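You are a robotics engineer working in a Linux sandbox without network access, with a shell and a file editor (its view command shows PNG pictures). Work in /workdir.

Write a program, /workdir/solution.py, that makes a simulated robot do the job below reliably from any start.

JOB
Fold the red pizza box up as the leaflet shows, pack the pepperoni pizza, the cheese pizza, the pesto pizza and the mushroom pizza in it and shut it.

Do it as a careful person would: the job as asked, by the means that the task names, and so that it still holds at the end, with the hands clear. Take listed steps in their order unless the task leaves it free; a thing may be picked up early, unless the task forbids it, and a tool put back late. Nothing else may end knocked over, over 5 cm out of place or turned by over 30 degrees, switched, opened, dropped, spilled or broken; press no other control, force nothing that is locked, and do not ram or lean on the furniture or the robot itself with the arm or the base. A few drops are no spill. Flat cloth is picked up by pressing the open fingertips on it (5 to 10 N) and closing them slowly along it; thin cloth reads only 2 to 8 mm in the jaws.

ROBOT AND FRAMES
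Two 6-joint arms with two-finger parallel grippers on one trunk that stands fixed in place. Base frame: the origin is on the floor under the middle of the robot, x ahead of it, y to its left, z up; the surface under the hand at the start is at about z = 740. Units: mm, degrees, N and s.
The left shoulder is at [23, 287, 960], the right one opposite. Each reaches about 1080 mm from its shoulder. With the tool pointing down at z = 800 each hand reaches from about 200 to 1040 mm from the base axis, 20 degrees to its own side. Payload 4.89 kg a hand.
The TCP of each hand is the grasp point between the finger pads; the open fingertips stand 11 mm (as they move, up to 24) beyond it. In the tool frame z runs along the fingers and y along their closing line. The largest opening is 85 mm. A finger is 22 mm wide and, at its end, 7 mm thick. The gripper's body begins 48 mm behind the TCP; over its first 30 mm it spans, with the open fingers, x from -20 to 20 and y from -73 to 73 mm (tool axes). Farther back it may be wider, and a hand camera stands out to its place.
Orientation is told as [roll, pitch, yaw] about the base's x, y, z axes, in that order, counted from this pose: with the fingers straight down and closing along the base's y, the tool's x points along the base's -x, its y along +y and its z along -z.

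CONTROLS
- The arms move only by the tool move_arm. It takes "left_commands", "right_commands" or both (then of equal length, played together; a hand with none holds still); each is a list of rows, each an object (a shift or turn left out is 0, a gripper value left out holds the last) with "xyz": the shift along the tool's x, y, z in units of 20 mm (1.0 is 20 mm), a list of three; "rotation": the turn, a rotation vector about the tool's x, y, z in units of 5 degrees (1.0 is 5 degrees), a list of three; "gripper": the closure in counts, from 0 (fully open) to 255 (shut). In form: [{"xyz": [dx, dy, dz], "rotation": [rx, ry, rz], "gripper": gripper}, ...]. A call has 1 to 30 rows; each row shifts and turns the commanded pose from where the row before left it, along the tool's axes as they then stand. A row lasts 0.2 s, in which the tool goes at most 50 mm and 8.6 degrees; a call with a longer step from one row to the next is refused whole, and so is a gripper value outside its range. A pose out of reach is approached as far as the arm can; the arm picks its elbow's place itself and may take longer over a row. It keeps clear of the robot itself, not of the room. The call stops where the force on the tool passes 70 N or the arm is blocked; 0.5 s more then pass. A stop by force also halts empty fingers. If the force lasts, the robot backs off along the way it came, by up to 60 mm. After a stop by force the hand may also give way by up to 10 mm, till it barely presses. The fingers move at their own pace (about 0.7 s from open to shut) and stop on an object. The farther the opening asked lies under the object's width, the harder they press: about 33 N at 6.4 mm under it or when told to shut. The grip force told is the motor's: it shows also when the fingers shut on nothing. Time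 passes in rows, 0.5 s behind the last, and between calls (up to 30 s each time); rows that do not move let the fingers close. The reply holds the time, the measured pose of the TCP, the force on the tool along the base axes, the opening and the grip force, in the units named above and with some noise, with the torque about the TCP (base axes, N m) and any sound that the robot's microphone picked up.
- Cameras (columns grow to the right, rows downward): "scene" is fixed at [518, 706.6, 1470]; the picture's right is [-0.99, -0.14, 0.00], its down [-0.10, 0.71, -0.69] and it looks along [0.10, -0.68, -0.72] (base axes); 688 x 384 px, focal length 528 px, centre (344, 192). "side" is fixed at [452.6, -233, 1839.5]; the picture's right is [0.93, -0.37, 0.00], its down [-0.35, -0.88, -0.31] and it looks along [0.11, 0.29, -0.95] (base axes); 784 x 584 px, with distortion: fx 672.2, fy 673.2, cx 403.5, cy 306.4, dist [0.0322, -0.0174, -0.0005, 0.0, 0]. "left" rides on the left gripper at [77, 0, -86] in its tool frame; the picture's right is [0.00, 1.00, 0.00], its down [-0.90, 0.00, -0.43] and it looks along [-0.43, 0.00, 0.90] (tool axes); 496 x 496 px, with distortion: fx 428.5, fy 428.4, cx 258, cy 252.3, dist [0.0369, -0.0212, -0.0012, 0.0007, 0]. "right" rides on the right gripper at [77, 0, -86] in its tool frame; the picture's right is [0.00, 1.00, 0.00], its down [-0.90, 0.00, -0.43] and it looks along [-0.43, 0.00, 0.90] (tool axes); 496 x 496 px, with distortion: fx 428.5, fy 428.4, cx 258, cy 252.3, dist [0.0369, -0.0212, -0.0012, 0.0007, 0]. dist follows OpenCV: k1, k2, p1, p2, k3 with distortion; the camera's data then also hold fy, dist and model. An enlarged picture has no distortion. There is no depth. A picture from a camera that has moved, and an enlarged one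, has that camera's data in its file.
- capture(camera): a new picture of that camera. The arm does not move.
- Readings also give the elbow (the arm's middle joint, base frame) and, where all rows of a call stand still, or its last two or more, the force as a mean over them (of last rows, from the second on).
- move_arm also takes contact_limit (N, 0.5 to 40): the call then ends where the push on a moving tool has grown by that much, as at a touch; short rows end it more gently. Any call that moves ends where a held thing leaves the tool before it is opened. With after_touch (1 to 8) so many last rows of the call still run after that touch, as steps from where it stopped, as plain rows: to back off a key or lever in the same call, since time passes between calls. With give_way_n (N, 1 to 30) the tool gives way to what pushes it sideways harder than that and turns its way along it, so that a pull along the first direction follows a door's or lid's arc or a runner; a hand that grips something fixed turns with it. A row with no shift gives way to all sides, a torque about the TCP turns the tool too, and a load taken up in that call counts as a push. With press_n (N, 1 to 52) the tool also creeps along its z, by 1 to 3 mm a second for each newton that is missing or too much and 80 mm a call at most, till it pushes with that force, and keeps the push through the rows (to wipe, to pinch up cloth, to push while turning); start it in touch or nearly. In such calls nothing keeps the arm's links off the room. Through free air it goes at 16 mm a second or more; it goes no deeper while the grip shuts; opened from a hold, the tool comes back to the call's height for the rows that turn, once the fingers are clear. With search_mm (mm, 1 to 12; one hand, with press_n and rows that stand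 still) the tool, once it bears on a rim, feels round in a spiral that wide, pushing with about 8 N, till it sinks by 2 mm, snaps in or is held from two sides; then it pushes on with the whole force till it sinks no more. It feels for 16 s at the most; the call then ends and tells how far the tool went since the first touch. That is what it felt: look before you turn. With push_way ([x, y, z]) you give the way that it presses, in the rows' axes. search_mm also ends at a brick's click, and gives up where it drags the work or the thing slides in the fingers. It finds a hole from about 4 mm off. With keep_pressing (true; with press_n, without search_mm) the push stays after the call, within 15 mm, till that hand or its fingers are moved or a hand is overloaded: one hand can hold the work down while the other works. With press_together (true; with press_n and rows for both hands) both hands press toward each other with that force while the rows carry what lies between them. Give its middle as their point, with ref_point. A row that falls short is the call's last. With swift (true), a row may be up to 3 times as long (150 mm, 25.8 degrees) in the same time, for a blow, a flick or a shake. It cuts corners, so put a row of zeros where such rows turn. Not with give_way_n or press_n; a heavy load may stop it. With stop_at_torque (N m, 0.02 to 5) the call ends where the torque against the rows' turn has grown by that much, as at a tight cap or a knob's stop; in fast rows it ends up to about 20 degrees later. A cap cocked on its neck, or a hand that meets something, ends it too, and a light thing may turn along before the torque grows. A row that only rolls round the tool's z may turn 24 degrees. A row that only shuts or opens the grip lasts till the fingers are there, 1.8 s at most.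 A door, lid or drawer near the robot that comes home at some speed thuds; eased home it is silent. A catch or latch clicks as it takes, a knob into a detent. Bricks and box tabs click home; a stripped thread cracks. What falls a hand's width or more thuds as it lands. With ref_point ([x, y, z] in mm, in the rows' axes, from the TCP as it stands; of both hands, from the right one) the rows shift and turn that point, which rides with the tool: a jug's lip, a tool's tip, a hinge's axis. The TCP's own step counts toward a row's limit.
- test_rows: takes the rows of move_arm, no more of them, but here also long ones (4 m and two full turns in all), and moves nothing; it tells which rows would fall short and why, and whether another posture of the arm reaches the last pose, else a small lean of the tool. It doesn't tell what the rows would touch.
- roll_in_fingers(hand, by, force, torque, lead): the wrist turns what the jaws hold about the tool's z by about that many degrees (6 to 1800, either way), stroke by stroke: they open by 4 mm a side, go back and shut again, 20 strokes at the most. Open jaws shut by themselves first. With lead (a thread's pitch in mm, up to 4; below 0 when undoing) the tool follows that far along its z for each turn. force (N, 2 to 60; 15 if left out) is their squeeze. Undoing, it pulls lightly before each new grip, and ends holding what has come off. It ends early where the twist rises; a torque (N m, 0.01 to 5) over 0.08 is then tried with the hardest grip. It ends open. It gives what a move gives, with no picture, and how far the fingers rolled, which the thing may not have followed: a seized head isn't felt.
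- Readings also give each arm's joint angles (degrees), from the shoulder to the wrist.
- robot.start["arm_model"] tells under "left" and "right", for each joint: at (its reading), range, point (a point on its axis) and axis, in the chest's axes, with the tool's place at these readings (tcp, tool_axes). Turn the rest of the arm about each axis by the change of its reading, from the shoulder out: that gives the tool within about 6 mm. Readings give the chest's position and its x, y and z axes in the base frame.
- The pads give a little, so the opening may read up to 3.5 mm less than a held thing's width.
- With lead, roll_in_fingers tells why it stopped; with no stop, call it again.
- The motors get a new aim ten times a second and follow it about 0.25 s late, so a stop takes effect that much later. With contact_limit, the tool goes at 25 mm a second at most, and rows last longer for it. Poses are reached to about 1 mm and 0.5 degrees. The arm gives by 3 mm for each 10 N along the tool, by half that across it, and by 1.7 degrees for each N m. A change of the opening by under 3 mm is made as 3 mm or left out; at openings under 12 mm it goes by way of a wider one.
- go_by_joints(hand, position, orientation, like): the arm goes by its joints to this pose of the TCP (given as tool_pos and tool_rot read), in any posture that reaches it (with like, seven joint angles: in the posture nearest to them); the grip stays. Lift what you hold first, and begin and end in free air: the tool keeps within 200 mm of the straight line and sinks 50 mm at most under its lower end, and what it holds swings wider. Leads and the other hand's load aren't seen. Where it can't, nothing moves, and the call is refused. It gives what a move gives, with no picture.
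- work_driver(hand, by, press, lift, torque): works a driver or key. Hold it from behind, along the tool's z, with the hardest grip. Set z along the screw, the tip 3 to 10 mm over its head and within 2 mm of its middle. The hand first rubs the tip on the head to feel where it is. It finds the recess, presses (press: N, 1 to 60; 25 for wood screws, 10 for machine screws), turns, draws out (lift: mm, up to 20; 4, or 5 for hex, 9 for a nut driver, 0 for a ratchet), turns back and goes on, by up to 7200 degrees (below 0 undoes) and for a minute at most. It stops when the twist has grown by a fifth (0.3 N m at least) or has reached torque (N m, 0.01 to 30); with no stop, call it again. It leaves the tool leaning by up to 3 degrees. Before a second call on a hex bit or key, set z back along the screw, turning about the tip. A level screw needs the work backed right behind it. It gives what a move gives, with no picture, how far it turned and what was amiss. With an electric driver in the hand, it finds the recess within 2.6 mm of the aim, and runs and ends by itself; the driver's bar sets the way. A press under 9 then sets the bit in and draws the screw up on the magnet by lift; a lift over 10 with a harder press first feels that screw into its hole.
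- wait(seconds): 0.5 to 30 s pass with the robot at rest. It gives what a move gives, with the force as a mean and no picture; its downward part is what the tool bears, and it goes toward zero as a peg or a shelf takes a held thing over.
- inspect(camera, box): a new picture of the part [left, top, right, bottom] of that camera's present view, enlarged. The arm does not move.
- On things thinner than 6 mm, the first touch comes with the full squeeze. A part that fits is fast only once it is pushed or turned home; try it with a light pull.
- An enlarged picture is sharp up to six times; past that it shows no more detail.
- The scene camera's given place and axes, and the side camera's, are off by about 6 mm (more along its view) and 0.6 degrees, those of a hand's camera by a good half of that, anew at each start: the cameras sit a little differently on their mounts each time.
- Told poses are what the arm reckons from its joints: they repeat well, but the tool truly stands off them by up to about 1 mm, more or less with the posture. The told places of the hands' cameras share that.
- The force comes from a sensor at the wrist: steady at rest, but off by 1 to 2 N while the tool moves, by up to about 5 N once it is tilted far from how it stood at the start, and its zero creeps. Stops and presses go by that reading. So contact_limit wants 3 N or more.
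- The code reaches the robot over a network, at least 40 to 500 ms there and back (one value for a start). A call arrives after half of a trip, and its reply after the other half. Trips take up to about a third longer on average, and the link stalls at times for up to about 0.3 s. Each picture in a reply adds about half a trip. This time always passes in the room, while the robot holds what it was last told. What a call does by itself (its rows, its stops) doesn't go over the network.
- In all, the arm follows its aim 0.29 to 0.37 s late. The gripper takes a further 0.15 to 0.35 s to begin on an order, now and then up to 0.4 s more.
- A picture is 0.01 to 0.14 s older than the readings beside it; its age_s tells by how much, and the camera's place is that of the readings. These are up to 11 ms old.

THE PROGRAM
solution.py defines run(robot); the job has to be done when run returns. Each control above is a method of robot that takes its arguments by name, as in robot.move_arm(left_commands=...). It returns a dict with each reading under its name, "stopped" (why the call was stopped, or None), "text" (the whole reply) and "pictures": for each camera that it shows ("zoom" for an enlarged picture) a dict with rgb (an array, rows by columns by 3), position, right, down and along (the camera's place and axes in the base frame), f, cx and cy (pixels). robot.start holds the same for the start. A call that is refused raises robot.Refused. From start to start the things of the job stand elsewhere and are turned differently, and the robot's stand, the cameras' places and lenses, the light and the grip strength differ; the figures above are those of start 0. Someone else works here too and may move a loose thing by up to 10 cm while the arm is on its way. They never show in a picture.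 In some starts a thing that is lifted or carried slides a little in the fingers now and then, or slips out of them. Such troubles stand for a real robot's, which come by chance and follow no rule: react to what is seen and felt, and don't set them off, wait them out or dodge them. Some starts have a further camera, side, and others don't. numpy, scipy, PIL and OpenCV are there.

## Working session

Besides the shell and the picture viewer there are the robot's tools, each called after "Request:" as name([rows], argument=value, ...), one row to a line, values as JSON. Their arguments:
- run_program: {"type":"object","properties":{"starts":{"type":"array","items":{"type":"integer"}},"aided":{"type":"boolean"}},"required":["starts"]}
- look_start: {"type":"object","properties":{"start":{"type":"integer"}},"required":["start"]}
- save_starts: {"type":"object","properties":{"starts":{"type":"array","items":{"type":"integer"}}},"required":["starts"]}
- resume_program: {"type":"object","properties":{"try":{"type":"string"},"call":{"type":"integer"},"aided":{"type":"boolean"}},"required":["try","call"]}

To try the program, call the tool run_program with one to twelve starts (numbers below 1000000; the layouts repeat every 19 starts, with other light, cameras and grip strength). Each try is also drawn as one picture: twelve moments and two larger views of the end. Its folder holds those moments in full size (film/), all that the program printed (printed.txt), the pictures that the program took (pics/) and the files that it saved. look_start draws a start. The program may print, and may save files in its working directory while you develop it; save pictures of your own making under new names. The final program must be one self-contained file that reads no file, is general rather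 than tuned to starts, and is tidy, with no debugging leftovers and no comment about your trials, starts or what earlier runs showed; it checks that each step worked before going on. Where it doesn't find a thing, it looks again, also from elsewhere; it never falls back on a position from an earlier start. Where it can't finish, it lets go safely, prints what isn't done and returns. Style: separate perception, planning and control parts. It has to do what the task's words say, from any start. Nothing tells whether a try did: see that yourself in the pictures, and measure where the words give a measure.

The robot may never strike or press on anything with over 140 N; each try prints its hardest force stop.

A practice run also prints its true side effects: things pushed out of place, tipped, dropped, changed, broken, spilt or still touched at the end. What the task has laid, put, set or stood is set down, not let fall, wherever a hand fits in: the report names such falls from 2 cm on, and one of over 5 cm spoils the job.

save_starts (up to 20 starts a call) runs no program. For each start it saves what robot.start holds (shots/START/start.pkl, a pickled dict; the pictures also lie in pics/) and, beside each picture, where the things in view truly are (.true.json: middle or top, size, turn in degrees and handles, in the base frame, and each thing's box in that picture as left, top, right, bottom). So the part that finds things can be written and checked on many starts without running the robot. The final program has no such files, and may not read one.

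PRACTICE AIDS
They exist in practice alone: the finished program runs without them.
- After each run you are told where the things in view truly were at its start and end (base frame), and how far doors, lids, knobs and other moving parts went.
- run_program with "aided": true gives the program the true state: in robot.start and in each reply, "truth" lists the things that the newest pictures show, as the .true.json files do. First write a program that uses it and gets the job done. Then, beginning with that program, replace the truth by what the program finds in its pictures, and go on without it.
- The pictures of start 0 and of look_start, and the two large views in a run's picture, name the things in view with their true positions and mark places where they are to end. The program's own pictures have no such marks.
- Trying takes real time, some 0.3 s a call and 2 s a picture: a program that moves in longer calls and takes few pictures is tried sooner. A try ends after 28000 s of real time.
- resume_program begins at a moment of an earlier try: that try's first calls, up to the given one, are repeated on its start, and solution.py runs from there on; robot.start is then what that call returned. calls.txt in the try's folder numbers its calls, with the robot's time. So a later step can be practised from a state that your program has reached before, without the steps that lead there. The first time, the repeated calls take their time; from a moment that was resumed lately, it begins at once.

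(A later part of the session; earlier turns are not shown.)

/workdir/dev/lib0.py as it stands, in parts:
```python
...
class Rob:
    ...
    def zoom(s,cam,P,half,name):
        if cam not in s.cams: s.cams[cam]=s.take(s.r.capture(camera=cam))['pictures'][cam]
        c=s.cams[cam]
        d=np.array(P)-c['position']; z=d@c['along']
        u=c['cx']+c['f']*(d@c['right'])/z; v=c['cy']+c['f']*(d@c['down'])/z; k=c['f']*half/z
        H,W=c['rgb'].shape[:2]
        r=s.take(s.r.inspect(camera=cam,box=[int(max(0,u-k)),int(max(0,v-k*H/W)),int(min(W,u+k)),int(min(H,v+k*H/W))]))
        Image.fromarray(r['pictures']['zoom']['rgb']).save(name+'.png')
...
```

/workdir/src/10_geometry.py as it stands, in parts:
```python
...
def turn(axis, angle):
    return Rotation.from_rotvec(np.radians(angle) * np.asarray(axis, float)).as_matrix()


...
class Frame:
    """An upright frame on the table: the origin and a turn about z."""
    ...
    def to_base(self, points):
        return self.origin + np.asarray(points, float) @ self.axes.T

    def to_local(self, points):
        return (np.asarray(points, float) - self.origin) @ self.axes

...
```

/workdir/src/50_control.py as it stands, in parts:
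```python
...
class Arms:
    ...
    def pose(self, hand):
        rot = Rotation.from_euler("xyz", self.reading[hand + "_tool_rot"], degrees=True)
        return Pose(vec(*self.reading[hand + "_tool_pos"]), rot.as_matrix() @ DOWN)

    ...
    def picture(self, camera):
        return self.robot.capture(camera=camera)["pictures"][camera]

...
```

```bash
cd /workdir; cat > src/20_model.py <<'EOF'
# ======================================================================================
# Box model: x to the right, y toward the lid, origin on the table under the box's floor
# ======================================================================================

CARD = 2.6                  # thickness; the creases lie halfway through it
SKIN = CARD / 2.0
SIDE_X, SIDE_HEIGHT = 81.5, 41.0
EAR_Y = 83.3
WALL_Y, WALL_HEIGHT = 86.6, 40.9
LID_HALF, LID_LENGTH = 77.0, 163.0
WING_WIDTH, FLAP_WIDTH = 31.0, 32.0
INNER_WALL_Y = -79.4        # where the front wall's inner half stands once it is locked

# A panel turns up about its crease (a point on it) and reaches from there along way.
Panel = namedtuple("Panel", "parent crease way outline")


def _mirrored(half):
    return half + [(-x, y) for x, y in reversed(half)]


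def _blank():
    lid, flap = WALL_Y + WALL_HEIGHT, WALL_Y + WALL_HEIGHT + LID_LENGTH
    panels = {
        "floor": Panel(None, (0, 0), (0, 1), _mirrored([(SIDE_X, -WALL_Y), (SIDE_X, WALL_Y)])),
        "front wall": Panel("floor", (0, -WALL_Y), (0, -1), _mirrored([(80, -WALL_Y), (80, -lid)])),
        "wall top": Panel("front wall", (0, -lid), (0, -1), _mirrored([(79, -lid), (79, -134.6)])),
        "inner wall": Panel("wall top", (0, -134.6), (0, -1), _mirrored(
            [(79, -134.6), (76, -173), (62, -173), (62, -176.5), (28, -176.5), (28, -173)])),
        "back wall": Panel("floor", (0, WALL_Y), (0, 1), _mirrored([(80, WALL_Y), (80, lid)])),
        "lid": Panel("back wall", (0, lid), (0, 1), _mirrored([(LID_HALF, lid), (LID_HALF, flap)])),
        "flap": Panel("lid", (0, flap), (0, 1), _mirrored([(70, flap), (59, 322.7)])),
    }
    for hand in HANDS:
        s = -OWN_SIDE[hand]

        def add(name, parent, crease, way, outline):
            panels[hand + " " + name] = Panel(parent, (s * crease[0], crease[1]),
                                              (s * way[0], way[1]), [(s * x, y) for x, y in outline])

        add("side", "floor", (SIDE_X, 0), (1, 0),
            [(SIDE_X, -EAR_Y), (122, -EAR_Y), (122, EAR_Y), (SIDE_X, EAR_Y)])
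        add("back ear", hand + " side", (0, EAR_Y), (0, 1),
            [(84.5, EAR_Y), (121, EAR_Y), (121, 109.5), (111, 129.5), (84.5, 129.5)])
        add("front ear", hand + " side", (0, -EAR_Y), (0, -1),
            [(84.5, -EAR_Y), (121, -EAR_Y), (121, -114.4), (111, -134.4), (84.5, -134.4)])
        add("wing", "lid", (LID_HALF, 0), (1, 0),
            [(LID_HALF, 134), (87, 138), (97, 150), (108, 170), (108, 272), (LID_HALF, 284)])
    return panels


PANELS = _blank()


class Box:
    """Where the box stands and how far each crease is bent (0 is flat)."""

    def __init__(self, frame, bends=None):
        self.frame = frame
        self.bends = dict(bends or {})

    def changed(self, names, change):
        """A copy, moved by change[:3] (x, y, yaw) and bent by the rest at the named creases."""
        frame = Frame(self.frame.origin + [change[0], change[1], 0.0], self.frame.yaw + change[2])
        bent = {name: self.bends.get(name, 0.0) + by for name, by in zip(names, change[3:])}
        return Box(frame, {**self.bends, **bent})

    def placements(self):
        """For each panel the (rotation, shift) from the flat blank's mid-plane to the base."""
        placed = {None: (self.frame.axes, self.frame.to_base(SKIN * Z))}
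        for name, panel in PANELS.items():
            rot, shift = placed[panel.parent]
            crease = vec(*panel.crease, 0)
            bend = turn(vec(panel.way[1], -panel.way[0], 0), self.bends.get(name, 0.0))
            placed[name] = (rot @ bend, shift + rot @ (crease - bend @ crease))
        return placed

    def outlines(self, height=0.0):
        """The corners of every panel in the base frame, this far above its mid-plane."""
        placed = self.placements()
        return [vec(*[(x, y, height) for x, y in panel.outline]) @ placed[name][0].T + placed[name][1]
                for name, panel in PANELS.items()]
EOF
cat > src/30_vision.py <<'EOF'
# ======================================================================================
# Perception
# ======================================================================================

WOOD = vec(1.15, 1.0, 0.76)     # the table's colour, by which each picture is balanced
EDGE_REDNESS = 0.15             # halfway between table and card
SEAT_SPREAD = vec(4, 4, 5, 0.4, 0.4, 0.4)       # how far off a hand's camera may be seated


class View:
    """A picture sorted by colour, and its camera; seat corrects the camera's given pose."""

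    def __init__(self, picture, seat):
        self.camera, self.seat = picture, seat
        self.axes = np.column_stack([picture[key] for key in ("right", "down", "along")])
        rgb = cv2.GaussianBlur(picture["rgb"].astype(np.float32), (0, 0), 0.6) + 1.0
        self.shape = rgb.shape[:2]
        self.lit = rgb.max(axis=2) > 50.0
        tint = rgb / rgb[..., 1:2]
        wooden = self.lit & (np.abs(tint / WOOD - 1.0).max(axis=2) < 0.1)
        rgb /= np.median(tint[wooden], axis=0) if wooden.mean() > 0.05 else WOOD
        red, green, blue = rgb.transpose(2, 0, 1)
        self.light = green
        self.redness = (red - green) / (red + green)
        self.blueness = (blue - green) / (blue + green)
        self.card = self.lit & (self.redness > 0.25) & (self.blueness > -0.02)
        self.table = self.lit & (np.abs(self.redness) < 0.055) & (np.abs(self.blueness) < 0.07)

    def project(self, points, seat=None):
        """Pixels (column, row) of points in the base frame."""
        seat, camera = self.seat if seat is None else seat, self.camera
        local = (points - camera["position"]) @ self.axes - seat[:3]
        local = local @ Rotation.from_rotvec(seat[3:], degrees=True).as_matrix()
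        ray = np.clip(local[..., :2] / np.maximum(local[..., 2:], 1.0), -2.0, 2.0)
        u, v = ray[..., 0], ray[..., 1]
        k1, k2, p1, p2, k3 = camera.get("dist", [0.0] * 5)
        r2 = np.minimum(u * u + v * v, 1.0)
        gain = 1.0 + r2 * (k1 + r2 * (k2 + r2 * k3))
        u, v = (u * gain + 2 * p1 * u * v + p2 * (r2 + 2 * u * u),
                v * gain + 2 * p2 * u * v + p1 * (r2 + 2 * v * v))
        return np.stack([camera["cx"] + camera["f"] * u,
                         camera["cy"] + camera.get("fy", camera["f"]) * v], axis=-1) - PIXEL_MIDDLE

    def silhouette(self, box):
        mask = np.zeros(self.shape, np.uint8)
        for face in box.outlines(SKIN) + box.outlines(-SKIN):
            corners = np.linspace(face, np.roll(face, -1, axis=0), 4, endpoint=False, axis=1)
            pixels = self.project(corners.reshape(-1, 3))
            cv2.fillPoly(mask, [np.round(16 * pixels).astype(np.int32)], 1, shift=4)
        return mask.astype(bool)


PIXEL_MIDDLE = 0.5


def sample(image, pixels):
    """The image's values at these (column, row) places; zero outside."""
    return ndimage.map_coordinates(image.astype(np.float32), [pixels[..., 1], pixels[..., 0]], order=1)


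def _edge_marks():
    """Marks along every panel's edges: the panel's name, the mark and the edge's direction."""
    marks = []
    for name, panel in PANELS.items():
        corners = vec(*[(x, y, 0) for x, y in panel.outline])
        for start, end in zip(corners, np.roll(corners, -1, axis=0)):
            length = np.linalg.norm(end - start)
            way = (end - start) / length
            marks += [(name, start + along * way, way) for along in np.arange(4.0, length - 3.0, 5.0)]
    return [np.array(column) for column in zip(*marks)]


MARK_PANEL, MARK_POINT, MARK_WAY = _edge_marks()


def place_marks(box, panels, points):
    placed, result = box.placements(), np.zeros_like(points)
    for name in set(panels):
        result[panels == name] = points[panels == name] @ placed[name][0].T + placed[name][1]
    return result


Edges = namedtuple("Edges", "panels points normals seen")


def match_edges(view, box, reach):
    """Pairs the marks on the box's silhouette with the nearest edge between card and table."""
    top, bottom, ahead = (view.project(place_marks(box, MARK_PANEL, MARK_POINT + shift))
                          for shift in (SKIN * Z, -SKIN * Z, SKIN * Z + MARK_WAY))
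    normals = (ahead - top)[:, ::-1] * [1.0, -1.0]
    normals /= np.linalg.norm(normals, axis=1, keepdims=True) + 1e-9
    mask = view.silhouette(box)
    normals *= np.where(sample(mask, top + 4 * normals) > 0.5, -1.0, 1.0)[:, None]
    face = np.where(np.sum((top - bottom) * normals, axis=1) > 0, 1.0, -1.0)
    pixels = np.where(face[:, None] > 0, top, bottom)

    def along_normals(image, steps):
        return sample(image, pixels[:, None] + steps[None, :, None] * normals[:, None])

    on_rim = ((along_normals(mask, vec(2, 4, 6)).max(axis=1) < 0.5)
              & (along_normals(mask, vec(-2, -4)).min(axis=1) > 0.5))
    steps = np.arange(-reach - 4.0, reach + 4.1)
    excess = along_normals(view.redness, steps) - EDGE_REDNESS
    inner, outer = excess[:, 3:-4], excess[:, 4:-3]
    crossing = ((inner >= 0) & (outer < 0) & (along_normals(view.card, steps)[:, :-7] > 0.5)
                & (along_normals(view.table, steps)[:, 7:] > 0.5))
    offsets = np.where(crossing, steps[3:-4] + inner / np.maximum(inner - outer, 1e-6), np.inf)
    nearest = offsets[np.arange(len(offsets)), np.abs(offsets).argmin(axis=1)]
    good = on_rim & np.isfinite(nearest)
    return Edges(MARK_PANEL[good], (MARK_POINT + SKIN * face[:, None] * Z)[good], normals[good],
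                 pixels[good] + nearest[good, None] * normals[good])


# spread: the standard errors of x, y, yaw and the bends; support: matched marks in each view.
Fit = namedtuple("Fit", "box seat spread support")


def fit_box(views, box, creases=(), learn_seat=False, reaches=(20, 14, 9, 6, 4, 3, 3)):
    """Fits the box's place, the named creases and, if asked, the camera's seat to the views."""
    count = 3 + len(creases)
    prior = np.concatenate([vec(30, 30, 10), np.full(len(creases), 15.0),
                            SEAT_SPREAD if learn_seat else []])

    def misses(values, edges):
        moved, seat = box.changed(creases, values[:count]), values[count:] if learn_seat else None
        return [np.sum((view.project(place_marks(moved, e.panels, e.points), seat) - e.seen)
                       * e.normals, axis=1) for view, e in zip(views, edges)]

    values = np.zeros(len(prior))
    for reach in reaches:
        edges = [match_edges(view, box.changed(creases, values[:count]), reach) for view in views]
        miss = np.concatenate(misses(values, edges))
        slope = np.column_stack([(np.concatenate(misses(values + 0.05 * unit, edges)) - miss) / 0.05
                                 for unit in np.eye(len(prior))])
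        step = np.zeros(len(prior))
        for scale in (reach / 2.0, reach / 3.0, reach / 4.0):
            weight = 1.0 / (1.0 + ((miss + slope @ step) / scale) ** 2)
            firmness = (slope.T * weight) @ slope + np.diag(prior ** -2.0)
            step = -np.linalg.solve(firmness, (slope.T * weight) @ miss + values / prior ** 2)
        values += step
        if learn_seat:
            for view in views:
                view.seat = values[count:].copy()
    support = [int(np.sum(np.abs(miss) < 1.2)) for miss in misses(values, edges)]
    return Fit(box.changed(creases, values[:count]), views[0].seat,
               np.sqrt(np.diag(np.linalg.inv(firmness)))[:count], support)
EOF
cat > dev/data.py <<'EOF'
import pickle,glob,numpy as np,sys,types
np.set_printoptions(precision=2,suppress=True,linewidth=200)
def load(i,run='043'):
    return pickle.load(open(f'/workdir/runs/{run}_start{i}/data.pkl','rb'))
S=types.ModuleType('S')
exec(compile('\n\n'.join(open(f).read() for f in sorted(glob.glob('/workdir/src/[1-5]*.py'))),'S','exec'),S.__dict__)
def truth(d):
    tr={}
    for v in [d['start']]+d['views']:
        for t in v['truth']: tr[t['name']]=t
    return tr
def trueframe(tr):
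    L={'left side':(-81.5,0),'right side':(81.5,0),'back wall':(0,86.6),'front wall':(0,-86.6),'lid':(0,127.5),'lid flap':(0,290.5),'wall top':(0,-127.5),'inner wall':(0,-134.6)}
    A=[(0,0)];B=[tr['red pizza box']['centre'][:2]]
    for n,p in L.items():
        n='red pizza box '+n
        if n in tr: A.append(p); B.append(tr[n]['pivot'][:2])
    A=np.array(A,float);B=np.array(B,float); a=A-A.mean(0);c=B-B.mean(0)
    y=np.degrees(np.arctan2((a[:,0]*c[:,1]-a[:,1]*c[:,0]).sum(),(a*c).sum()))
    return S.Frame([*(B-A@S.turn(S.Z,y)[:2,:2].T).mean(0),740],y)
EOF
cat > /tmp/f.py <<'EOF'
import sys,time; sys.path.insert(0,'/workdir/dev')
from data import *
import cv2
acc=np.zeros((1120,560)); cnt=acc*0+1e-6; accl=acc*0
gx,gy=np.meshgrid(np.arange(560)*.5-140+.25,350-np.arange(1120)*.5-.25)
for i in range(10):
    d=load(i); F=trueframe(truth(d))
    for h in('left','right'):
        V=[S.View(v['pic'],np.zeros(6)) for v in d['views'] if v['cam']==h and v['tag']=='cal']
        t=time.time(); f=S.fit_box(V,S.Box(S.Frame(F.origin+[4,-5,0],F.yaw+1)),learn_seat=True)
        print(i,h,F.to_local(f.box.frame.origin)[:2],round(f.box.frame.yaw-F.yaw,2),f.seat,f.spread,f.support,round(time.time()-t,1))
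        for v in V:
            px=v.project(f.box.frame.to_base(np.stack([gx,gy,gx*0+2.6],-1)))
            w=S.sample(v.lit,px)>.99; acc+=w*S.sample(v.redness,px); cnt+=w; accl+=w*S.sample(v.light,px)
np.save('/tmp/ortho.npy',np.stack([acc/cnt,accl/cnt]))
EOF
python3 /tmp/f.py
```

```text
0 left [ 0.04 -1.23] 0.08 [-2.17  3.8   1.64  0.29  0.42 -0.38] [0.15 0.34 0.27] [168, 136, 163, 187] 0.4
0 right [ 0.24 -0.7 ] 0.8 [-2.75  4.49 -3.54  0.1   0.05 -0.5 ] [0.14 0.34 0.28] [163, 141, 187, 183] 0.4
1 left [-0.23  1.24] -0.67 [ 2.57  5.2  -2.39  0.67 -0.26  0.47] [0.22 0.18 0.2 ] [159, 120, 184, 210] 0.4
1 right [ 0.63 -0.02] -0.51 [ 3.21  2.16 -0.87 -0.05 -0.55  0.39] [0.26 0.2  0.24] [175, 116, 179, 205] 0.4
2 left [-0.08  1.25] -0.25 [ 5.85  0.49 -0.98  0.9  -0.27  0.58] [0.2  0.23 0.21] [150, 151, 154, 194] 0.4
2 right [-0.33 -0.98] -0.64 [ 4.14  2.35 -0.14  0.29 -0.7   0.66] [0.2  0.24 0.22] [138, 139, 161, 185] 0.3
3 left [-0.4  -0.32] 0.15 [ 3.42 -2.29 -4.52  0.12 -0.48  0.06] [0.27 0.16 0.22] [165, 151, 158, 229] 0.3
3 right [-0.37  1.33] -0.27 [ 3.43  0.54 -1.06 -0.24  0.07 -0.11] [0.22 0.17 0.26] [156, 158, 155, 206] 0.3
4 left [ 0.32 -0.58] 0.16 [-0.31 -2.28  9.24  0.45  0.23 -0.16] [0.13 0.34 0.28] [183, 160, 160, 180] 0.3
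4 right [-0.36 -1.11] 0.23 [ 3.15  0.85  9.74  0.03 -0.26 -0.07] [0.12 0.43 0.37] [169, 153, 128, 178] 0.3
5 left [-0.55 -1.65] -0.53 [ 2.41  3.2   8.23  0.49 -0.81  0.53] [0.23 0.18 0.2 ] [154, 116, 156, 187] 0.3
5 right [-0.99  0.03] -0.49 [ 0.87  1.16 -0.72  0.2  -0.53  0.71] [0.23 0.18 0.21] [179, 117, 183, 198] 0.3
6 left [0.97 0.17] -0.8 [ 5.2   2.78 -1.48  0.04 -0.55  0.63] [0.24 0.25 0.25] [155, 142, 180, 165] 0.3
6 right [-0.26 -0.64] 0.73 [-4.2  -3.74 -3.56 -0.37 -0.08 -0.36] [0.31 0.33 0.36] [178, 173, 176, 190] 0.3
7 left [ 0.8  -0.16] -0.74 [ 2.42  1.12  7.09  0.41 -0.95  0.44] [0.24 0.18 0.21] [150, 111, 155, 189] 0.3
7 right [-0.82 -1.23] -0.89 [ 2.4   1.77 -2.71  0.08 -0.5   0.49] [0.24 0.18 0.21] [170, 111, 168, 200] 0.3
8 left [-1.93 -0.24] -0.27 [-0.87  5.53  9.03  0.92 -0.37 -0.36] [0.13 0.36 0.29] [153, 147, 149, 187] 0.3
8 right [-0.72  0.74] 0.28 [ 2.2   1.03  4.46  0.21 -0.08 -0.1 ] [0.13 0.36 0.29] [157, 153, 162, 184] 0.3
9 left [-1.11  1.08] -0.14 [ 0.68  6.16  1.    0.27  0.08 -0.05] [0.12 0.36 0.29] [180, 148, 169, 182] 0.3
9 right [0.87 1.31] 0.01 [-4.25  0.79 -6.93  0.69  0.06 -0.13] [0.11 0.36 0.3 ] [196, 147, 171, 168] 0.3
```

```bash
cd /workdir; cat > /tmp/o.py <<'EOF'
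import sys,time; sys.path.insert(0,'/workdir/dev')
from data import *
import cv2
r,l=np.load('/tmp/ortho.npy')
r=(r+r[:,::-1])/2; l=(l+l[:,::-1])/2
im=np.clip(r/0.4,0,1)*255; l=np.clip((l-35)/35,0,1)*255
k=2
def draw(im):
    im=cv2.cvtColor(cv2.resize(im.astype(np.uint8),None,fx=k,fy=k,interpolation=cv2.INTER_CUBIC),cv2.COLOR_GRAY2BGR)
    return im
A=draw(im); B=draw(l)
for n,p in S.PANELS.items():
    q=np.array(p.outline,float); q=np.c_[(q[:,0]+140)*2*k-.5,(350-q[:,1])*2*k-.5]
    cv2.polylines(A,[np.round(q*16).astype(np.int32)],True,(0,0,255),1,cv2.LINE_AA,4)
A=A[:,560+100:];B=B[:,560+100:]
cv2.imwrite('/workdir/pics/m.png',np.hstack([A[80:1140],B[80:1140],A[1120:2180],B[1120:2180]]))
# crossings
def cross(p,d):
    t=np.arange(-8,8,.1); q=np.array(p)+t[:,None]*np.array(d); v=S.ndimage.map_coordinates(r,[(350-q[:,1])*2-.5,(q[:,0]+140)*2-.5],order=1)-.15
    i=np.where((v[:-1]>0)&(v[1:]<=0))[0]; return q[i[np.argmin(abs(t[i]))]] if len(i) else None
for p,d in [((122,y),(1,0)) for y in (-75,0,75)]+[((121,y),(1,0)) for y in(-110,-100,-90,90,100,105)]+[((116,y),(1,0)) for y in(-124,119)]+[((97,129),(0,1)),((107,129),(0,1)),((97,-134),(0,-1)),((107,-134),(0,-1)),((78,-145),(1,0)),((76,-168),(1,0)),((0,-173),(0,-1)),((45,-176),(0,-1)),((70,-173),(0,-1)),((0,322),(0,1)),((50,322),(0,1)),((67,300),(1,0)),((61,316),(1,0)),((74,290),(0,1))]+[((x,284-(x-77)*12/31),(0,1)) for x in(82,90,98,104)]+[((108,y),(1,0)) for y in(268,220,180,174)]+[((x,y),(1,0)) for x,y in((107,170),(105,166),(103,161),(100,156),(97,150),(94,146),(90,142),(87,139))]: print(cross(p,d),end=' ')
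EOF
python3 /tmp/o.py
```

```text
[122. -75.] [121.9   0. ] [121.8  75. ] [ 120.2 -110. ] [ 120.2 -100. ] [120.1 -90. ] [119.8  90. ] [119.9 100. ] [119.9 105. ] [ 116.1 -124. ] [116.4 119. ] [ 97.  131.9] [107.  131.8] [  97.  -135.6] [ 107.  -135.5] [  77.8 -145. ] [  76.1 -168. ] [   0.  -172.8] [  45.  -175.9] [  70.  -172.9] [  0.  322.4] [ 50.  322.4] [ 68.1 300. ] [ 62.3 316. ] [ 74.  290.3] [ 82.   281.36] [ 90.   278.37] [ 98.   275.17] [104.   272.75] [109.1 268. ] [109.2 220. ] [109.3 180. ] [109.3 174. ] [108.9 170. ] [107.1 166. ] [104.6 161. ] [101.9 156. ] [ 98.1 150. ] [ 95.1 146. ] [ 91.5 142. ] [ 88.1 139. ] 
```

View /workdir/pics/m.png

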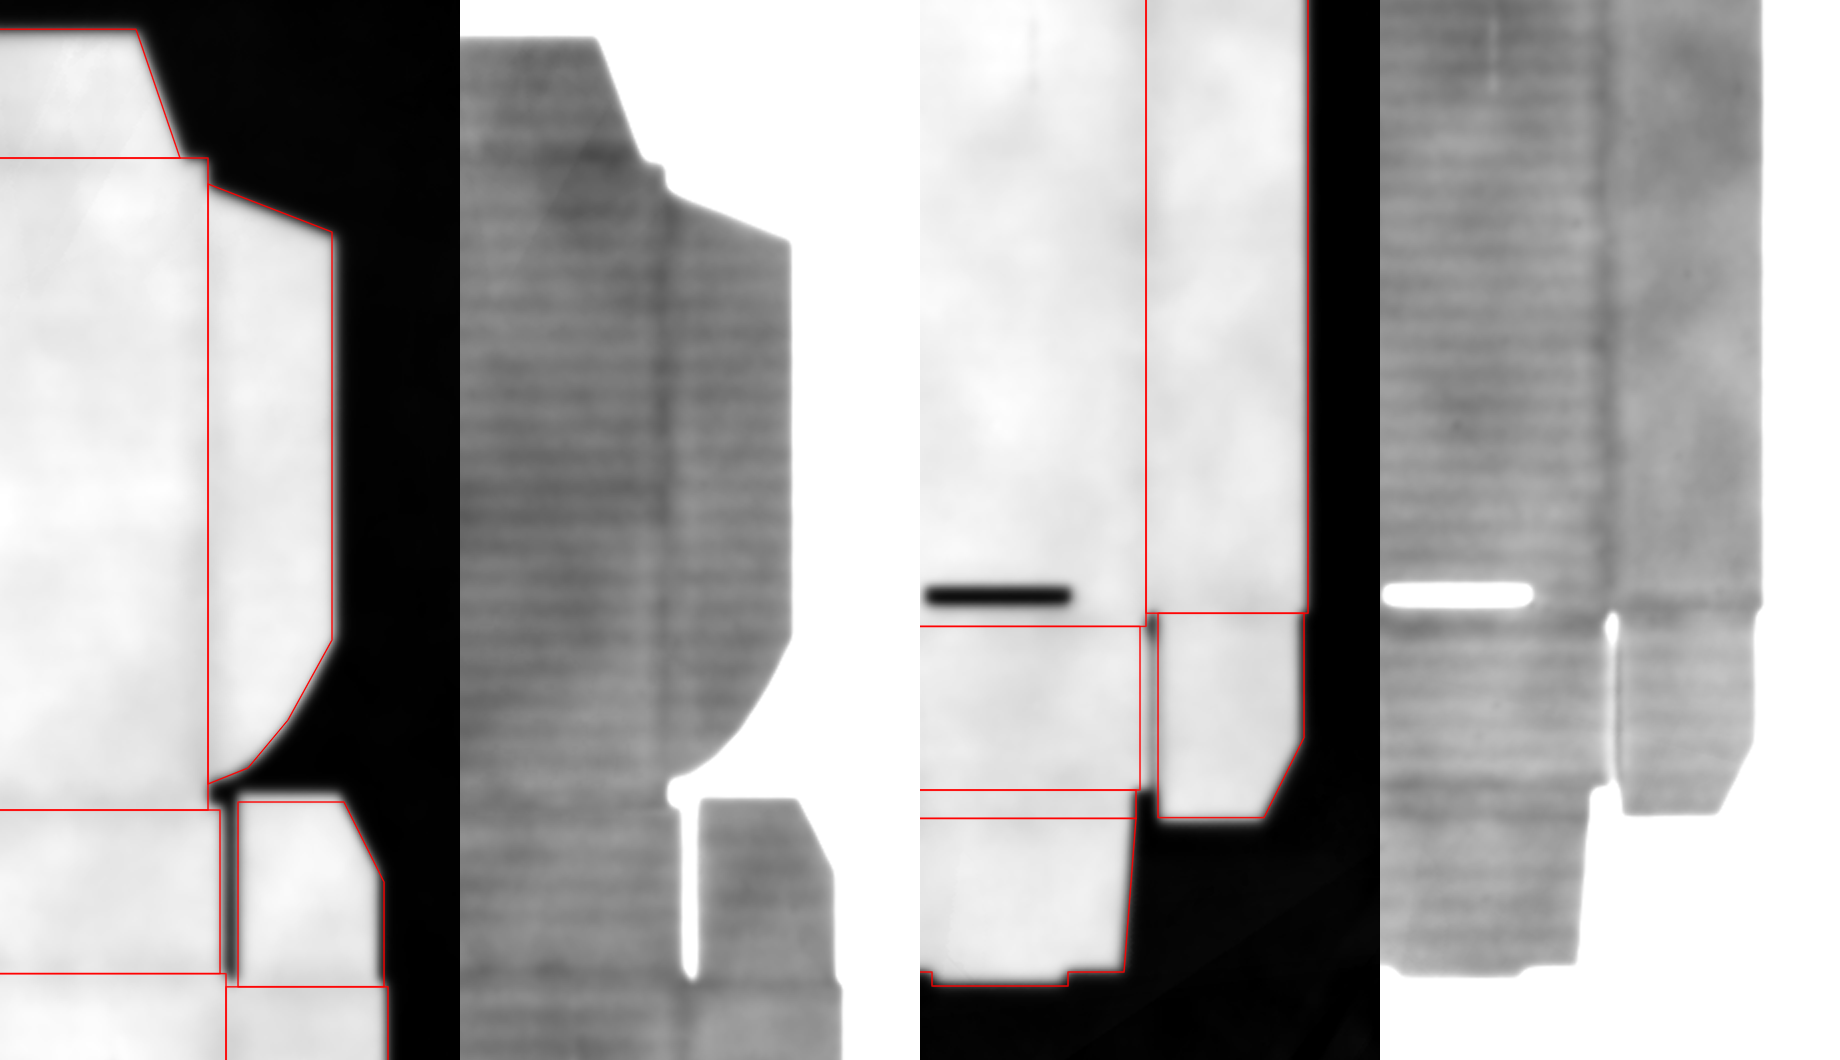

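```bash
cd /workdir; python3 - <<'EOF'
import re
p='src/20_model.py'; s=open(p).read()
s=s.replace("[(84.5, EAR_Y), (121, EAR_Y), (121, 109.5), (111, 129.5), (84.5, 129.5)]","[(84.5, EAR_Y), (120, EAR_Y), (120, 111.8), (110, 131.8), (84.5, 131.8)]")
s=s.replace("[(84.5, -EAR_Y), (121, -EAR_Y), (121, -114.4), (111, -134.4), (84.5, -134.4)]","[(84.5, -EAR_Y), (120, -EAR_Y), (120, -115.7), (110, -135.7), (84.5, -135.7)]")
s=s.replace("[(LID_HALF, 134), (87, 138), (97, 150), (108, 170), (108, 272), (LID_HALF, 284)]","[(LID_HALF, 134), (88, 139), (100, 152.5), (109, 170), (109, 270.7), (LID_HALF, 283.3)]")
s=s.replace("[(70, flap), (59, 322.7)]","[(71.3, flap), (60, 322.5)]").replace("(62, -176.5), (28, -176.5)","(62, -176), (28, -176)")
s=s.replace("WING_WIDTH, FLAP_WIDTH = 31.0, 32.0","WING_WIDTH, FLAP_WIDTH = 32.0, 32.0")
open(p,'w').write(s)
EOF
python3 /tmp/f.py | cut -c1-70 | head -8; python3 /tmp/o.py; echo; python3 - <<'EOF'
import json,glob
for i in range(19):
    T={}
    for f in glob.glob(f'/workdir/shots/{i}/pics/*.true.json')+glob.glob(f'/workdir/shots/{i}/*.true.json'):
        j=json.load(open(f)); j=j if isinstance(j,list) else j.get('things',j)
        for t in j: T[t['name']]=t
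    g=lambda n:(T[n].get('centre'),T[n].get('yaw')) if n in T else None
    print(i,g('red pizza box'),g('pizza project tray'),g('pizza box leaflet'),[n for n in T if 'pizza' not in n])
print(T.get('pizza box leaflet'))
EOF
```

```text
0 left [-0.39 -0.95] -0.21 [-0.98  2.56  1.38  0.14  0.22 -0.1 ] [0.13
0 right [-0.28 -0.43] 0.45 [-0.97  2.78 -3.75 -0.1  -0.21 -0.18] [0.12
1 left [0.19 1.31] -0.21 [ 0.84  4.93 -2.52  0.65  0.02  0.11] [0.21 0
1 right [0.96 0.08] -0.15 [ 1.59  1.7  -0.98 -0.1  -0.3   0.13] [0.23 
2 left [0.45 1.41] 0.09 [ 3.82 -0.37 -1.13  0.8   0.02  0.28] [0.17 0.
2 right [ 0.01 -0.74] -0.39 [ 2.06  0.99 -0.39  0.13 -0.42  0.49] [0.1
3 left [-0.26  0.  ] 0.22 [ 1.66 -2.47 -4.54  0.09 -0.27  0.04] [0.24 
3 right [-0.35  1.02] 0.02 [ 4.45  0.77 -1.03 -0.19  0.   -0.34] [0.2 
[121.9 -75. ] [121.9   0. ] [121.8  75. ] [ 120.1 -110. ] [ 120.1 -100. ] [120. -90.] [119.9  90. ] [119.9 100. ] [119.9 105. ] [ 116.1 -124. ] [116.3 119. ] [ 97.  131.6] [107.  131.6] [  97.  -135.7] [ 107.  -135.6] [  77.7 -145. ] [  76. -168.] [   0.  -172.7] [  45.  -175.9] [  70.  -172.8] [  0.  322.4] [ 50.  322.4] [ 68.2 300. ] [ 62.4 316. ] [ 74.  290.3] [ 82.   281.36] [ 90.   278.27] [ 98.   275.07] [104.   272.75] [109.2 268. ] [109.3 220. ] [109.4 180. ] [109.4 174. ] [109.1 170. ] [107.3 166. ] [104.8 161. ] [102.1 156. ] [ 98.3 150. ] [ 95.4 146. ] [ 91.7 142. ] [ 88.5 139. ] 
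0 ([496.0, 100.0, 741.0], -105.0) ([596.0, -246.0, 748.0], 74.0) None []
1 ([525.0, 74.0, 741.0], -31.0) None None []
2 ([475.0, -31.0, 741.0], -51.0) ([479.0, -409.0, 748.0], 18.0) None []
3 ([708.0, 80.0, 741.0], -15.0) ([742.0, -300.0, 748.0], 124.0) None []
4 ([659.0, 80.0, 741.0], -84.0) ([771.0, -246.0, 748.0], 42.0) None []
5 ([417.0, 113.0, 741.0], -33.0) ([429.0, -229.0, 748.0], -86.0) ([858.0, 82.0, 873.0], -94.0) []
6 ([708.0, 99.0, 741.0], 46.0) ([727.0, -321.0, 748.0], 158.0) None []
7 ([419.0, 130.0, 741.0], -28.0) ([543.0, -185.0, 748.0], -2.0) None []
8 ([462.0, -62.0, 741.0], -90.0) None None []
9 ([433.0, 140.0, 741.0], -92.0) ([501.0, -268.0, 748.0], 83.0) ([897.0, -28.0, 873.0], -101.0) []
10 ([591.0, 55.0, 741.0], -1.0) None None []
11 ([436.0, 72.0, 741.0], -39.0) ([555.0, -277.0, 748.0], 34.0) None []
12 ([542.0, 33.0, 741.0], -84.0) None None []
13 ([598.0, 55.0, 741.0], -18.0) None None []
14 ([427.0, -2.0, 741.0], -107.0) ([489.0, -283.0, 748.0], 1.0) ([937.0, 20.0, 873.0], -90.0) []
15 ([541.0, -13.0, 741.0], 40.0) None None []
16 ([653.0, -82.0, 741.0], -94.0) None None []
17 ([720.0, -18.0, 741.0], 30.0) None None []
18 ([593.0, -28.0, 741.0], -29.0) None None []
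None
```

```bash
cd /workdir; cat >> src/30_vision.py <<'EOF'


class TableMap:
    """What the pictures show on the table's plane, on a grid in the base frame."""

    CELL = 4.0
    CORNER = vec(100, -720)
    SIZE = (270, 370)

    def __init__(self, views, height):
        self.height = height
        cells = np.stack(np.meshgrid(*map(np.arange, self.SIZE), indexing="ij"), axis=-1)
        points = self.point(cells)
        pixels = [view.project(points) for view in views]
        self.card, self.table = (
            np.any([sample(getattr(view, kind), at) > 0.5 for view, at in zip(views, pixels)], axis=0)
            for kind in ("card", "table"))

    def point(self, cells):
        flat = self.CORNER + self.CELL * np.asarray(cells, float)
        return np.concatenate([flat, np.full(flat.shape[:-1] + (1,), self.height)], axis=-1)

    def cells(self, points):
        return (points[..., :2] - self.CORNER) / self.CELL

    def footprint(self, box):
        mask = np.zeros(self.SIZE, np.uint8)
        for face in box.outlines():
            cv2.fillPoly(mask, [np.round(self.cells(face)[:, ::-1]).astype(np.int32)], 1)
        return mask.astype(bool)

    def find_blank(self):
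        """The flat blank that best explains the red cells, and the share of it that is seen."""
        evidence = self.card.astype(np.float32) - self.table
        half, best = 88, (-np.inf, None)
        padded = np.pad(evidence, half)
        for yaw in np.arange(-180.0, 180.0, 3.0):
            shape = self.footprint(Box(Frame(self.point((half, half)), yaw)))[:2 * half + 1, :2 * half + 1]
            pattern = 2.0 * shape - ndimage.maximum_filter(shape, 9)
            _, score, _, (column, row) = cv2.minMaxLoc(
                cv2.matchTemplate(padded, pattern.astype(np.float32), cv2.TM_CCORR))
            if score > best[0]:
                best = (score, Box(Frame(self.point((row, column)), yaw)))
        return best[1], self.card[self.footprint(best[1])].mean()

    def clearance(self, box):
        """For each cell, the distance to anything that is neither bare table nor this box."""
        free = self.table | ndimage.binary_dilation(self.footprint(box), iterations=2)
        free = ndimage.binary_opening(free | ~ndimage.binary_opening(~free), iterations=2)
        return self.CELL * (ndimage.distance_transform_edt(free) - ndimage.distance_transform_edt(~free))
EOF
cat > /tmp/g.py <<'EOF'
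import sys,time; sys.path.insert(0,'/workdir/dev')
from data import *
import cv2
ims=[]
for i in range(10):
    d=load(i); F=trueframe(truth(d))
    V=[S.View(v['pic'],np.zeros(6)) for v in d['views'] if v['tag']=='survey' and v['cam']!='scene']+[S.View(d['start']['pictures'][h],np.zeros(6)) for h in S.HANDS]
    t=time.time(); m=S.TableMap(V,740); b,sh=m.find_blank(); t=time.time()-t
    f=S.fit_box(V,b)
    print(i,F.to_local(b.frame.origin)[:2],round(b.frame.yaw-F.yaw,1),round(sh,2),round(t,1),F.to_local(f.box.frame.origin)[:2],round(f.box.frame.yaw-F.yaw,1),f.support)
    c=m.clearance(f.box); im=np.zeros(m.SIZE+(3,),np.uint8); im[...,1]=np.clip(c*4+60*(c>0),0,200); im[m.card]=(0,0,255); im[m.table&(c<0)]=(255,0,0)
    ims.append(im[::-1,::-1])
cv2.imwrite('/workdir/pics/m.png',np.vstack([np.hstack(ims[:5]),np.hstack(ims[5:])]))
EOF
python3 /tmp/g.py; python3 - <<'EOF'
import sys; sys.path.insert(0,'/workdir/dev')
from data import *
print(truth(load(5))['pizza box leaflet'])
EOF
```

```text
0 [-0.26 -0.26] 0.3 0.96 0.5 [ 0.49 -2.8 ] -0.2 [223, 9, 131, 0]
1 [ 3.51 -0.22] 0.5 0.96 0.5 [1.46 0.2 ] -0.3 [183, 38, 94, 0]
2 [6.99 6.2 ] -0.1 0.96 0.5 [9.17 5.41] 0.4 [233, 0, 133, 0]
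3 [3.62 1.15] -0.1 0.95 0.5 [2.69 2.91] 0.4 [211, 3, 181, 0]
4 [4.39 8.63] 0.4 0.99 0.4 [1.4  1.68] 0.1 [111, 0, 63, 0]
5 [-2.56  2.37] 0.2 0.87 0.4 [-1.79  1.54] 0.2 [99, 49, 37, 0]
6 [0.58 0.5 ] -0.7 0.97 0.5 [-1.25  0.98] -0.0 [258, 0, 168, 0]
7 [1.34 7.96] 1.1 0.88 0.5 [0.85 5.9 ] -0.1 [97, 23, 80, 0]
8 [-2.5   5.53] 0.3 0.92 0.5 [-5.45  2.71] -1.0 [120, 80, 24, 0]
9 [-0.15 -0.69] -1.0 0.84 0.5 [-0.27 -2.34] -0.2 [196, 53, 112, 0]
{'name': 'pizza box leaflet', 'centre': [858.0, 82.0, 873.0], 'size': [420.0, 193.0, 265.0], 'yaw': -94.0, 'tilt': 0, 'foot_top_z': [740.0, 1005.0]}
```

View /workdir/pics/m.png

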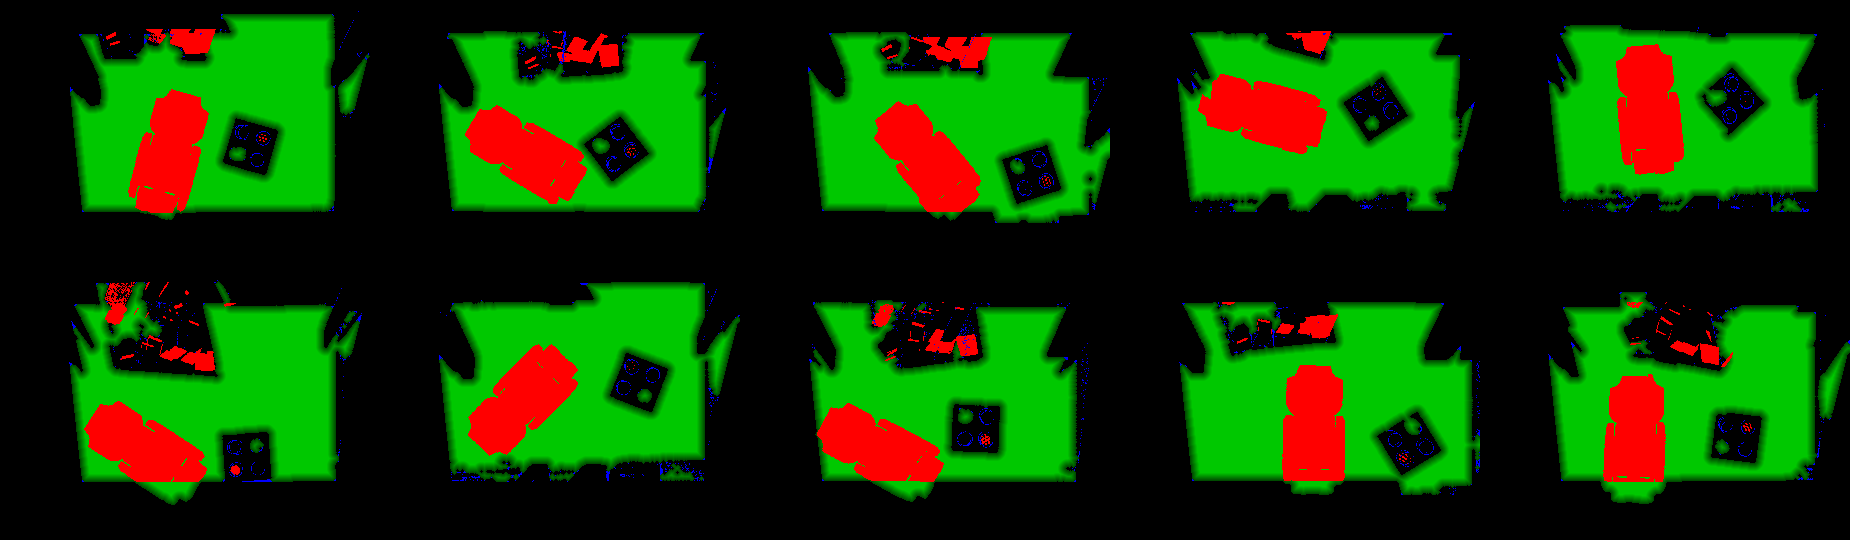

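```bash
cd /workdir; python3 - <<'EOF'
import sys; sys.path.insert(0,'/workdir/dev')
from data import *
for i in (2,4,6):
    d=load(i)
    for v in d['views']:
        if v['tag']=='cal':
            h=v['cam']; p,R=v['pose'][h]; w=p-R[:,2]*265-[60,420*S.OWN_SIDE[h],960]
            print(i,h,p,w.round(),round(np.linalg.norm(w)),v['j'][h])
m=d['start']['arm_model']['left']; print(m)
EOF
```

```text
2 left [ 511.9   60.7 1085.5] [ 453. -359.  390.] 697 [25.0, 9.9, 0.0, 87.5, 97.3, 89.9, -45.0]
2 left [ 618.9   12.9 1005.6] [ 670. -408.  286.] 835 [21.8, 41.4, 0.0, 50.6, 68.7, 81.2, 19.7]
2 left [ 511.9  -34.7 1085.7] [ 451. -455.  391.] 750 [33.1, 18.7, 0.0, 76.5, 95.2, 90.1, 103.1]
2 left [ 418.8   12.9 1102.7] [ 322. -406.  405.] 658 [36.5, 2.1, 0.0, 95.8, 104.4, 94.7, 36.5]
2 right [ 512.3   60.4 1086. ] [451. 481. 391.] 767 [35.1, 21.3, 0.0, 72.8, 94.3, 90.2, 105.2]
2 right [ 619.1   12.8 1006.3] [672. 432. 286.] 849 [23.4, 44.0, 0.0, 46.1, 66.8, 80.2, 21.6]
2 right [ 511.9  -34.6 1085.7] [451. 386. 391.] 711 [27.5, 12.1, 0.0, 84.9, 97.2, 90.3, -42.5]
2 right [ 419.    12.4 1103.1] [322. 433. 405.] 675 [38.7, 4.9, 0.0, 92.6, 103.8, 95.1, 38.5]
4 left [ 711.2  135.2 1086.2] [ 651. -285.  391.] 811 [12.8, 28.9, 0.0, 61.6, 90.6, 90.0, -57.4]
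4 left [ 779.   104.5 1034.5] [ 791. -331.  329.] 919 [13.7, 63.8, 0.0, 4.2, 51.7, 89.6, -12.1]
4 left [ 710.8   39.6 1085. ] [ 652. -380.  390.] 850 [20.0, 36.4, 0.0, 49.9, 85.9, 89.8, 89.8]
4 left [ 617.5   87.5 1102.9] [ 522. -333.  406.] 740 [20.0, 16.1, 0.0, 79.5, 102.8, 92.8, 19.6]
4 right [ 703.7  121.9 1085.4] [642. 541. 390.] 926 [30.9, 60.7, 0.0, 5.4, 66.5, 90.0, 99.2]
4 right [ 708.3  118.6 1081.2] [651. 534. 386.] 926 [30.3, 62.6, 0.0, 2.0, 64.6, 88.9, 95.5]
4 right [ 711.5   40.2 1085.4] [653. 460. 390.] 889 [25.5, 45.2, 0.0, 34.8, 79.7, 89.8, -44.8]
4 right [ 618.3   87.9 1102.9] [522. 508. 405.] 834 [33.5, 32.3, 0.0, 55.9, 94.7, 94.3, 33.1]
6 left [ 640.4  195.6 1086.2] [ 581. -225.  391.] 736 [8.7, 16.2, 0.0, 79.7, 95.7, 90.1, -61.2]
6 left [ 746.9  147.8 1005.4] [ 799. -273.  285.] 892 [9.8, 54.6, 0.0, 26.6, 56.4, 86.0, 8.8]
6 left [ 640.2  100.2 1086.2] [ 581. -320.  391.] 770 [17.2, 21.9, 0.0, 71.9, 93.6, 89.9, 87.1]
6 left [ 546.7  148.  1103.5] [ 450. -272.  406.] 664 [16.2, 3.2, 0.0, 94.8, 105.6, 92.1, 16.2]
6 right [ 637.8  191.6 1085.5] [576. 612. 390.] 927 [37.5, 62.4, 0.0, 1.9, 64.5, 90.3, 107.0]
6 right [ 647.4  186.8 1076.7] [594. 600. 382.] 927 [36.2, 62.1, 0.0, 3.7, 65.5, 88.0, 99.6]
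6 right [ 640.2   99.3 1085.5] [581. 519. 390.] 871 [31.9, 40.9, 0.0, 42.3, 83.1, 89.8, -38.1]
6 right [ 546.7  146.8 1103.4] [451. 567. 406.] 830 [40.7, 31.6, 0.0, 56.8, 94.2, 95.0, 40.4]
{'at': [24.52, 16.81, 0.0, 83.11, 99.98, 90.07, 24.47], 'range': [[-170.0, 170.0], [-95.0, 112.0], [0.0, 0.0], [2.0, 164.0], [-66.0, 273.0], [-170.0, 170.0], [-175.0, 175.0]], 'point': [[60.0, 420.0, 0.0], [2.7, 294.4, 0.0], [2.7, 294.4, 0.0], [168.9, 362.6, 406.8], [520.2, 202.3, 339.3], [467.5, 86.8, 339.3], [558.6, 45.4, 239.4]], 'axis': [[0.0, 0.0, -1.0], [0.4151, 0.9098, 0.0], [0.0, 0.0, 0.0], [0.4151, 0.9098, 0.0], [-0.4151, -0.9098, 0.0], [0.9098, -0.4151, 0.001], [-0.0014, -0.0007, 1.0]], 'slides': [False, False, False, False, False, False, False], 'tcp': [558.8, 45.5, 97.4], 'tool_axes': [[-1.0, 0.0009, -0.0014], [0.0009, 1.0, 0.0007], [0.0014, 0.0007, -1.0]]}
```

```bash
cd /workdir; grep -l click runs/*/log.txt | tr '\n' ' '; f=$(grep -l click runs/*/log.txt | head -1); cut -c1-230 $f | head -14; for e in 14 15 16 17 18 19 20 21 22 23; do echo "== $e"; head -c 700 dev/e$e.py; done
```

```text
runs/029_start3/log.txt    44 [ -0.5 -80.9  45.3] [ 0.1 -0.4  0.8] {'wall top': 76.3, 'left side': 88.5, 'right side': 88.3, 'inner wall': 102.4, 'front wall': 89.5} [0. 0.] -0.2 0 0.0
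  # ['heard: click, click']
   41 [ -0.4 -80.7  44.5] [-0.8  0.7  6.2] {'wall top': 81.2, 'left side': 88.5, 'right side': 88.5, 'inner wall': 97.7, 'front wall': 89.3} [0. 0.] -0.2 0 0.0
   38 [ -0.4 -80.8  44.4] [-1.7 -0.  12.1] {'wall top': 81.2, 'left side': 88.5, 'right side': 88.5, 'inner wall': 97.7, 'front wall': 89.4} [0. 0.] -0.2 0 0.0
   35 [ -0.4 -80.5  44.2] [-3.  -1.  17.9] {'wall top': 81.9, 'left side': 88.5, 'right side': 88.5, 'inner wall': 97.0, 'front wall': 89.6} [0. 0.] -0.2 0 0.0
   32 [ -0.4 -79.6  43.8] [-4.  -1.1 22. ] {'wall top': 84.5, 'left side': 88.7, 'right side': 88.7, 'inner wall': 94.4, 'front wall': 90.6} [0. 0.] -0.2 0 0.0
   29 [ -0.4 -79.4  43.3] [-5.5 -3.3 27.7] {'wall top': 89.2, 'left side': 89.0, 'right side': 89.0, 'inner wall': 89.7, 'front wall': 90.7} [0. 0.] -0.2 0 0.0
   26 [ -0.  -79.8  43.1] [-4.3 -2.8 32. ] {'wall top': 90.6, 'left side': 89.2, 'right side': 89.2, 'inner wall': 88.4, 'front wall': 90.7} [0. 0.] -0.2 0 0.0
t: 280.0
left_tool_pos: [715.1, 110.9, 767.6]
left_tool_rot: [1.2, -35.3, -105.0]
left_force: [2.2, 1.2, 43.2]
left_mean force: [2.54, 1.72, 43.2]
left_still pressing with: 45
== 14
import pickle
def run(robot):
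    b=Rob(robot); b.frame(); out=[]
    for h,ys in (('left',(270,160,50)),('right',(-110,))):
        for y in ys:
            R=b.B@ry(25.5)@R0
            p=b.C+b.B@np.array([0,y,270.])-R@np.array([77,0,-86.])
            b.go(h,[(p,R,0)]+H)
            c=b.take(robot.capture(camera=h))['pictures'][h]
            z=b.take(robot.inspect(camera=h,box=[40,20,460,440]))['pictures']['zoom']
            out.append((h,c,z,b.pose(h)))
        b.go(h,[(p+[-100,300*E[h],100],R)])
    pickle.dump((out,b.C,b.yaw,b.truth),open('o.pkl','wb'))
== 15
def run(robot):
    b=Rob(robot); b.frame(); b.watch=['back wall','lid']
    b.go('right',[b.at((0,-150,200),R0)])
    hold(b,'right',35); release(b,'left')
    h='left'; R=rz(-90)@R0; c=(-11,0,24)
    P=lambda y,z: b.at((0,y,z),R,c)
    st=lambda t: b.st(t,h,c)
    b.go(h,[P(250,260)]); b.cap(h,'a'); b.go(h,[P(328,120)])
    d=lift(b,h,'',(0,86.7),(0,1),236.3,R,7,grow=4,fmin=-9); log('d',d)
    for a in (70,80,90):
        b.go(h,[P(88+232*cs(a)[0],min(232*cs(a)[1]-12,218))]+H,step=15); st(('A',a))
    for a in (100,110,115,120):
        b.go(h,[P(88+218*cs(a)[0],218*cs(a)[1])]+H,step=15); st(('A',a))
    b.take(robot.wait(seconds=8)); st('held')
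    b.go(h,[P(88+218*cs(a)[0],218*cs(a)[1]) == 16
def run(robot):
    b=Rob(robot); b.frame(); b.watch=['back wall','lid','flap']
    b.go('right',[b.at((0,-200,200),R0)])
    release(b,'left'); b.go('left',[b.at((0,280,250),R0)]); b.cap('side','s0'); b.frame()
    hold(b,'right',45,y=-60); load(b,'right',(8,0,50))
    backlift(b)
    backraise(b)
    b.cap('side','d'); b.cap('scene','e'); b.cap('left','l'); log(b.fresh)
== 17
def run(robot):
    b=Rob(robot); b.frame(); b.watch=['back wall','lid','flap']
    load(b,'right',(0,0,35))
    b.go('left',[b.at((-100,320,260),rx(-45)@R0)]); b.cap('scene','e'); b.frame()
    wing1(b,-1); b.cap('scene','e1'); wing2(b,-1); b.cap('scene','e2')
== 18
def run(robot):
    b=Rob(robot); b.frame(); b.watch=['back wall','lid','flap']
    b.go('left',[b.at((-100,320,260),rx(-45)@R0),b.at((100,320,260),rx(-45)@R0)]); b.cap('scene','e'); b.frame()
    wing1(b,1); wing2(b,1,W=14); b.cap('scene','e1')
    b.go('left',[b.at((0,340,260),rx(-45)@R0)]); b.cap('left','l1'); log(b.ang())
    flap1(b); flap2(b); b.cap('scene','e2'); b.cap('left','l2'); log(b.ang())
== 19
def run(robot):
    b=Rob(robot); b.frame(); b.watch=['back wall','lid','flap']
    b.go('left',[b.at((-100,350,260),rx(-45)@R0)])
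    release(b,'right',y=-60); b.go('right',[b.at((0,-150,200),R0)]); b.cap('scene','e'); b.frame()
    drag(b,np.array([-150,-30,0]),15); b.cap('scene','e'); b.frame(); log(b.C,b.yaw)
    hold(b,'right',35,y=-40)
    b.go('left',[b.at((100,320,260),rx(-45)@R0)]); b.cap('scene','e'); b.frame()
    wing1(b,1); wing2(b,1,W=14); b.cap('scene','e1')
    b.go('left',[b.at((0,340,260),rx(-45)@R0)]); b.cap('left','l1'); log(b.ang())
    flap1(b); flap2(b); b.cap('scene','e2'); b.cap('left','l2'); log(b.ang())
== 20
def run(robot):
    b=Rob(robot); b.cap('scene','e'); b.frame(); b.watch=['back wall','lid','flap']
    flap1(b); flap2(b); b.cap('scene','e2'); b.cap('left','l2'); log(b.ang())
== 21
def run(robot):
    b=Rob(robot); b.cap('scene','e'); b.frame(); b.watch=['back wall','lid','flap']
    release(b,'right',y=-40); fronthold(b); b.cap('side','s'); b.frame(); shut(b)
    b.cap('scene','e2'); b.cap('left','l2'); log(b.ang())
== 22
def run(robot):
    b=Rob(robot); b.cap('scene','e'); b.frame(); b.watch=['back wall','lid','flap']
    b.go('left',[b.at((0,330,280),rx(-30)@R0)])
    release(b,'right',y=-40); b.cap('side','s'); b.frame(); log(b.fresh)
    for n,sp,W in (('pepperoni',(31,33),50.5),('cheese',(-31,33),49),('pesto',(31,-29),47),('mushroom',(-31,-29),49)):
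        pack(b,n+' pizza',sp,W=W)
    b.go('right',[b.at((-40,-150,250),R0)]); b.cap('right','r'); b.cap('side','s')
== 23
def run(robot):
    b=Rob(robot); b.frame(); b.watch=['back wall','lid','flap']
    fronthold(b,F=12); b.cap('scene','e'); b.frame(); close(b)
    b.cap('scene','e2'); b.cap('left','l2'); log(b.ang())
```

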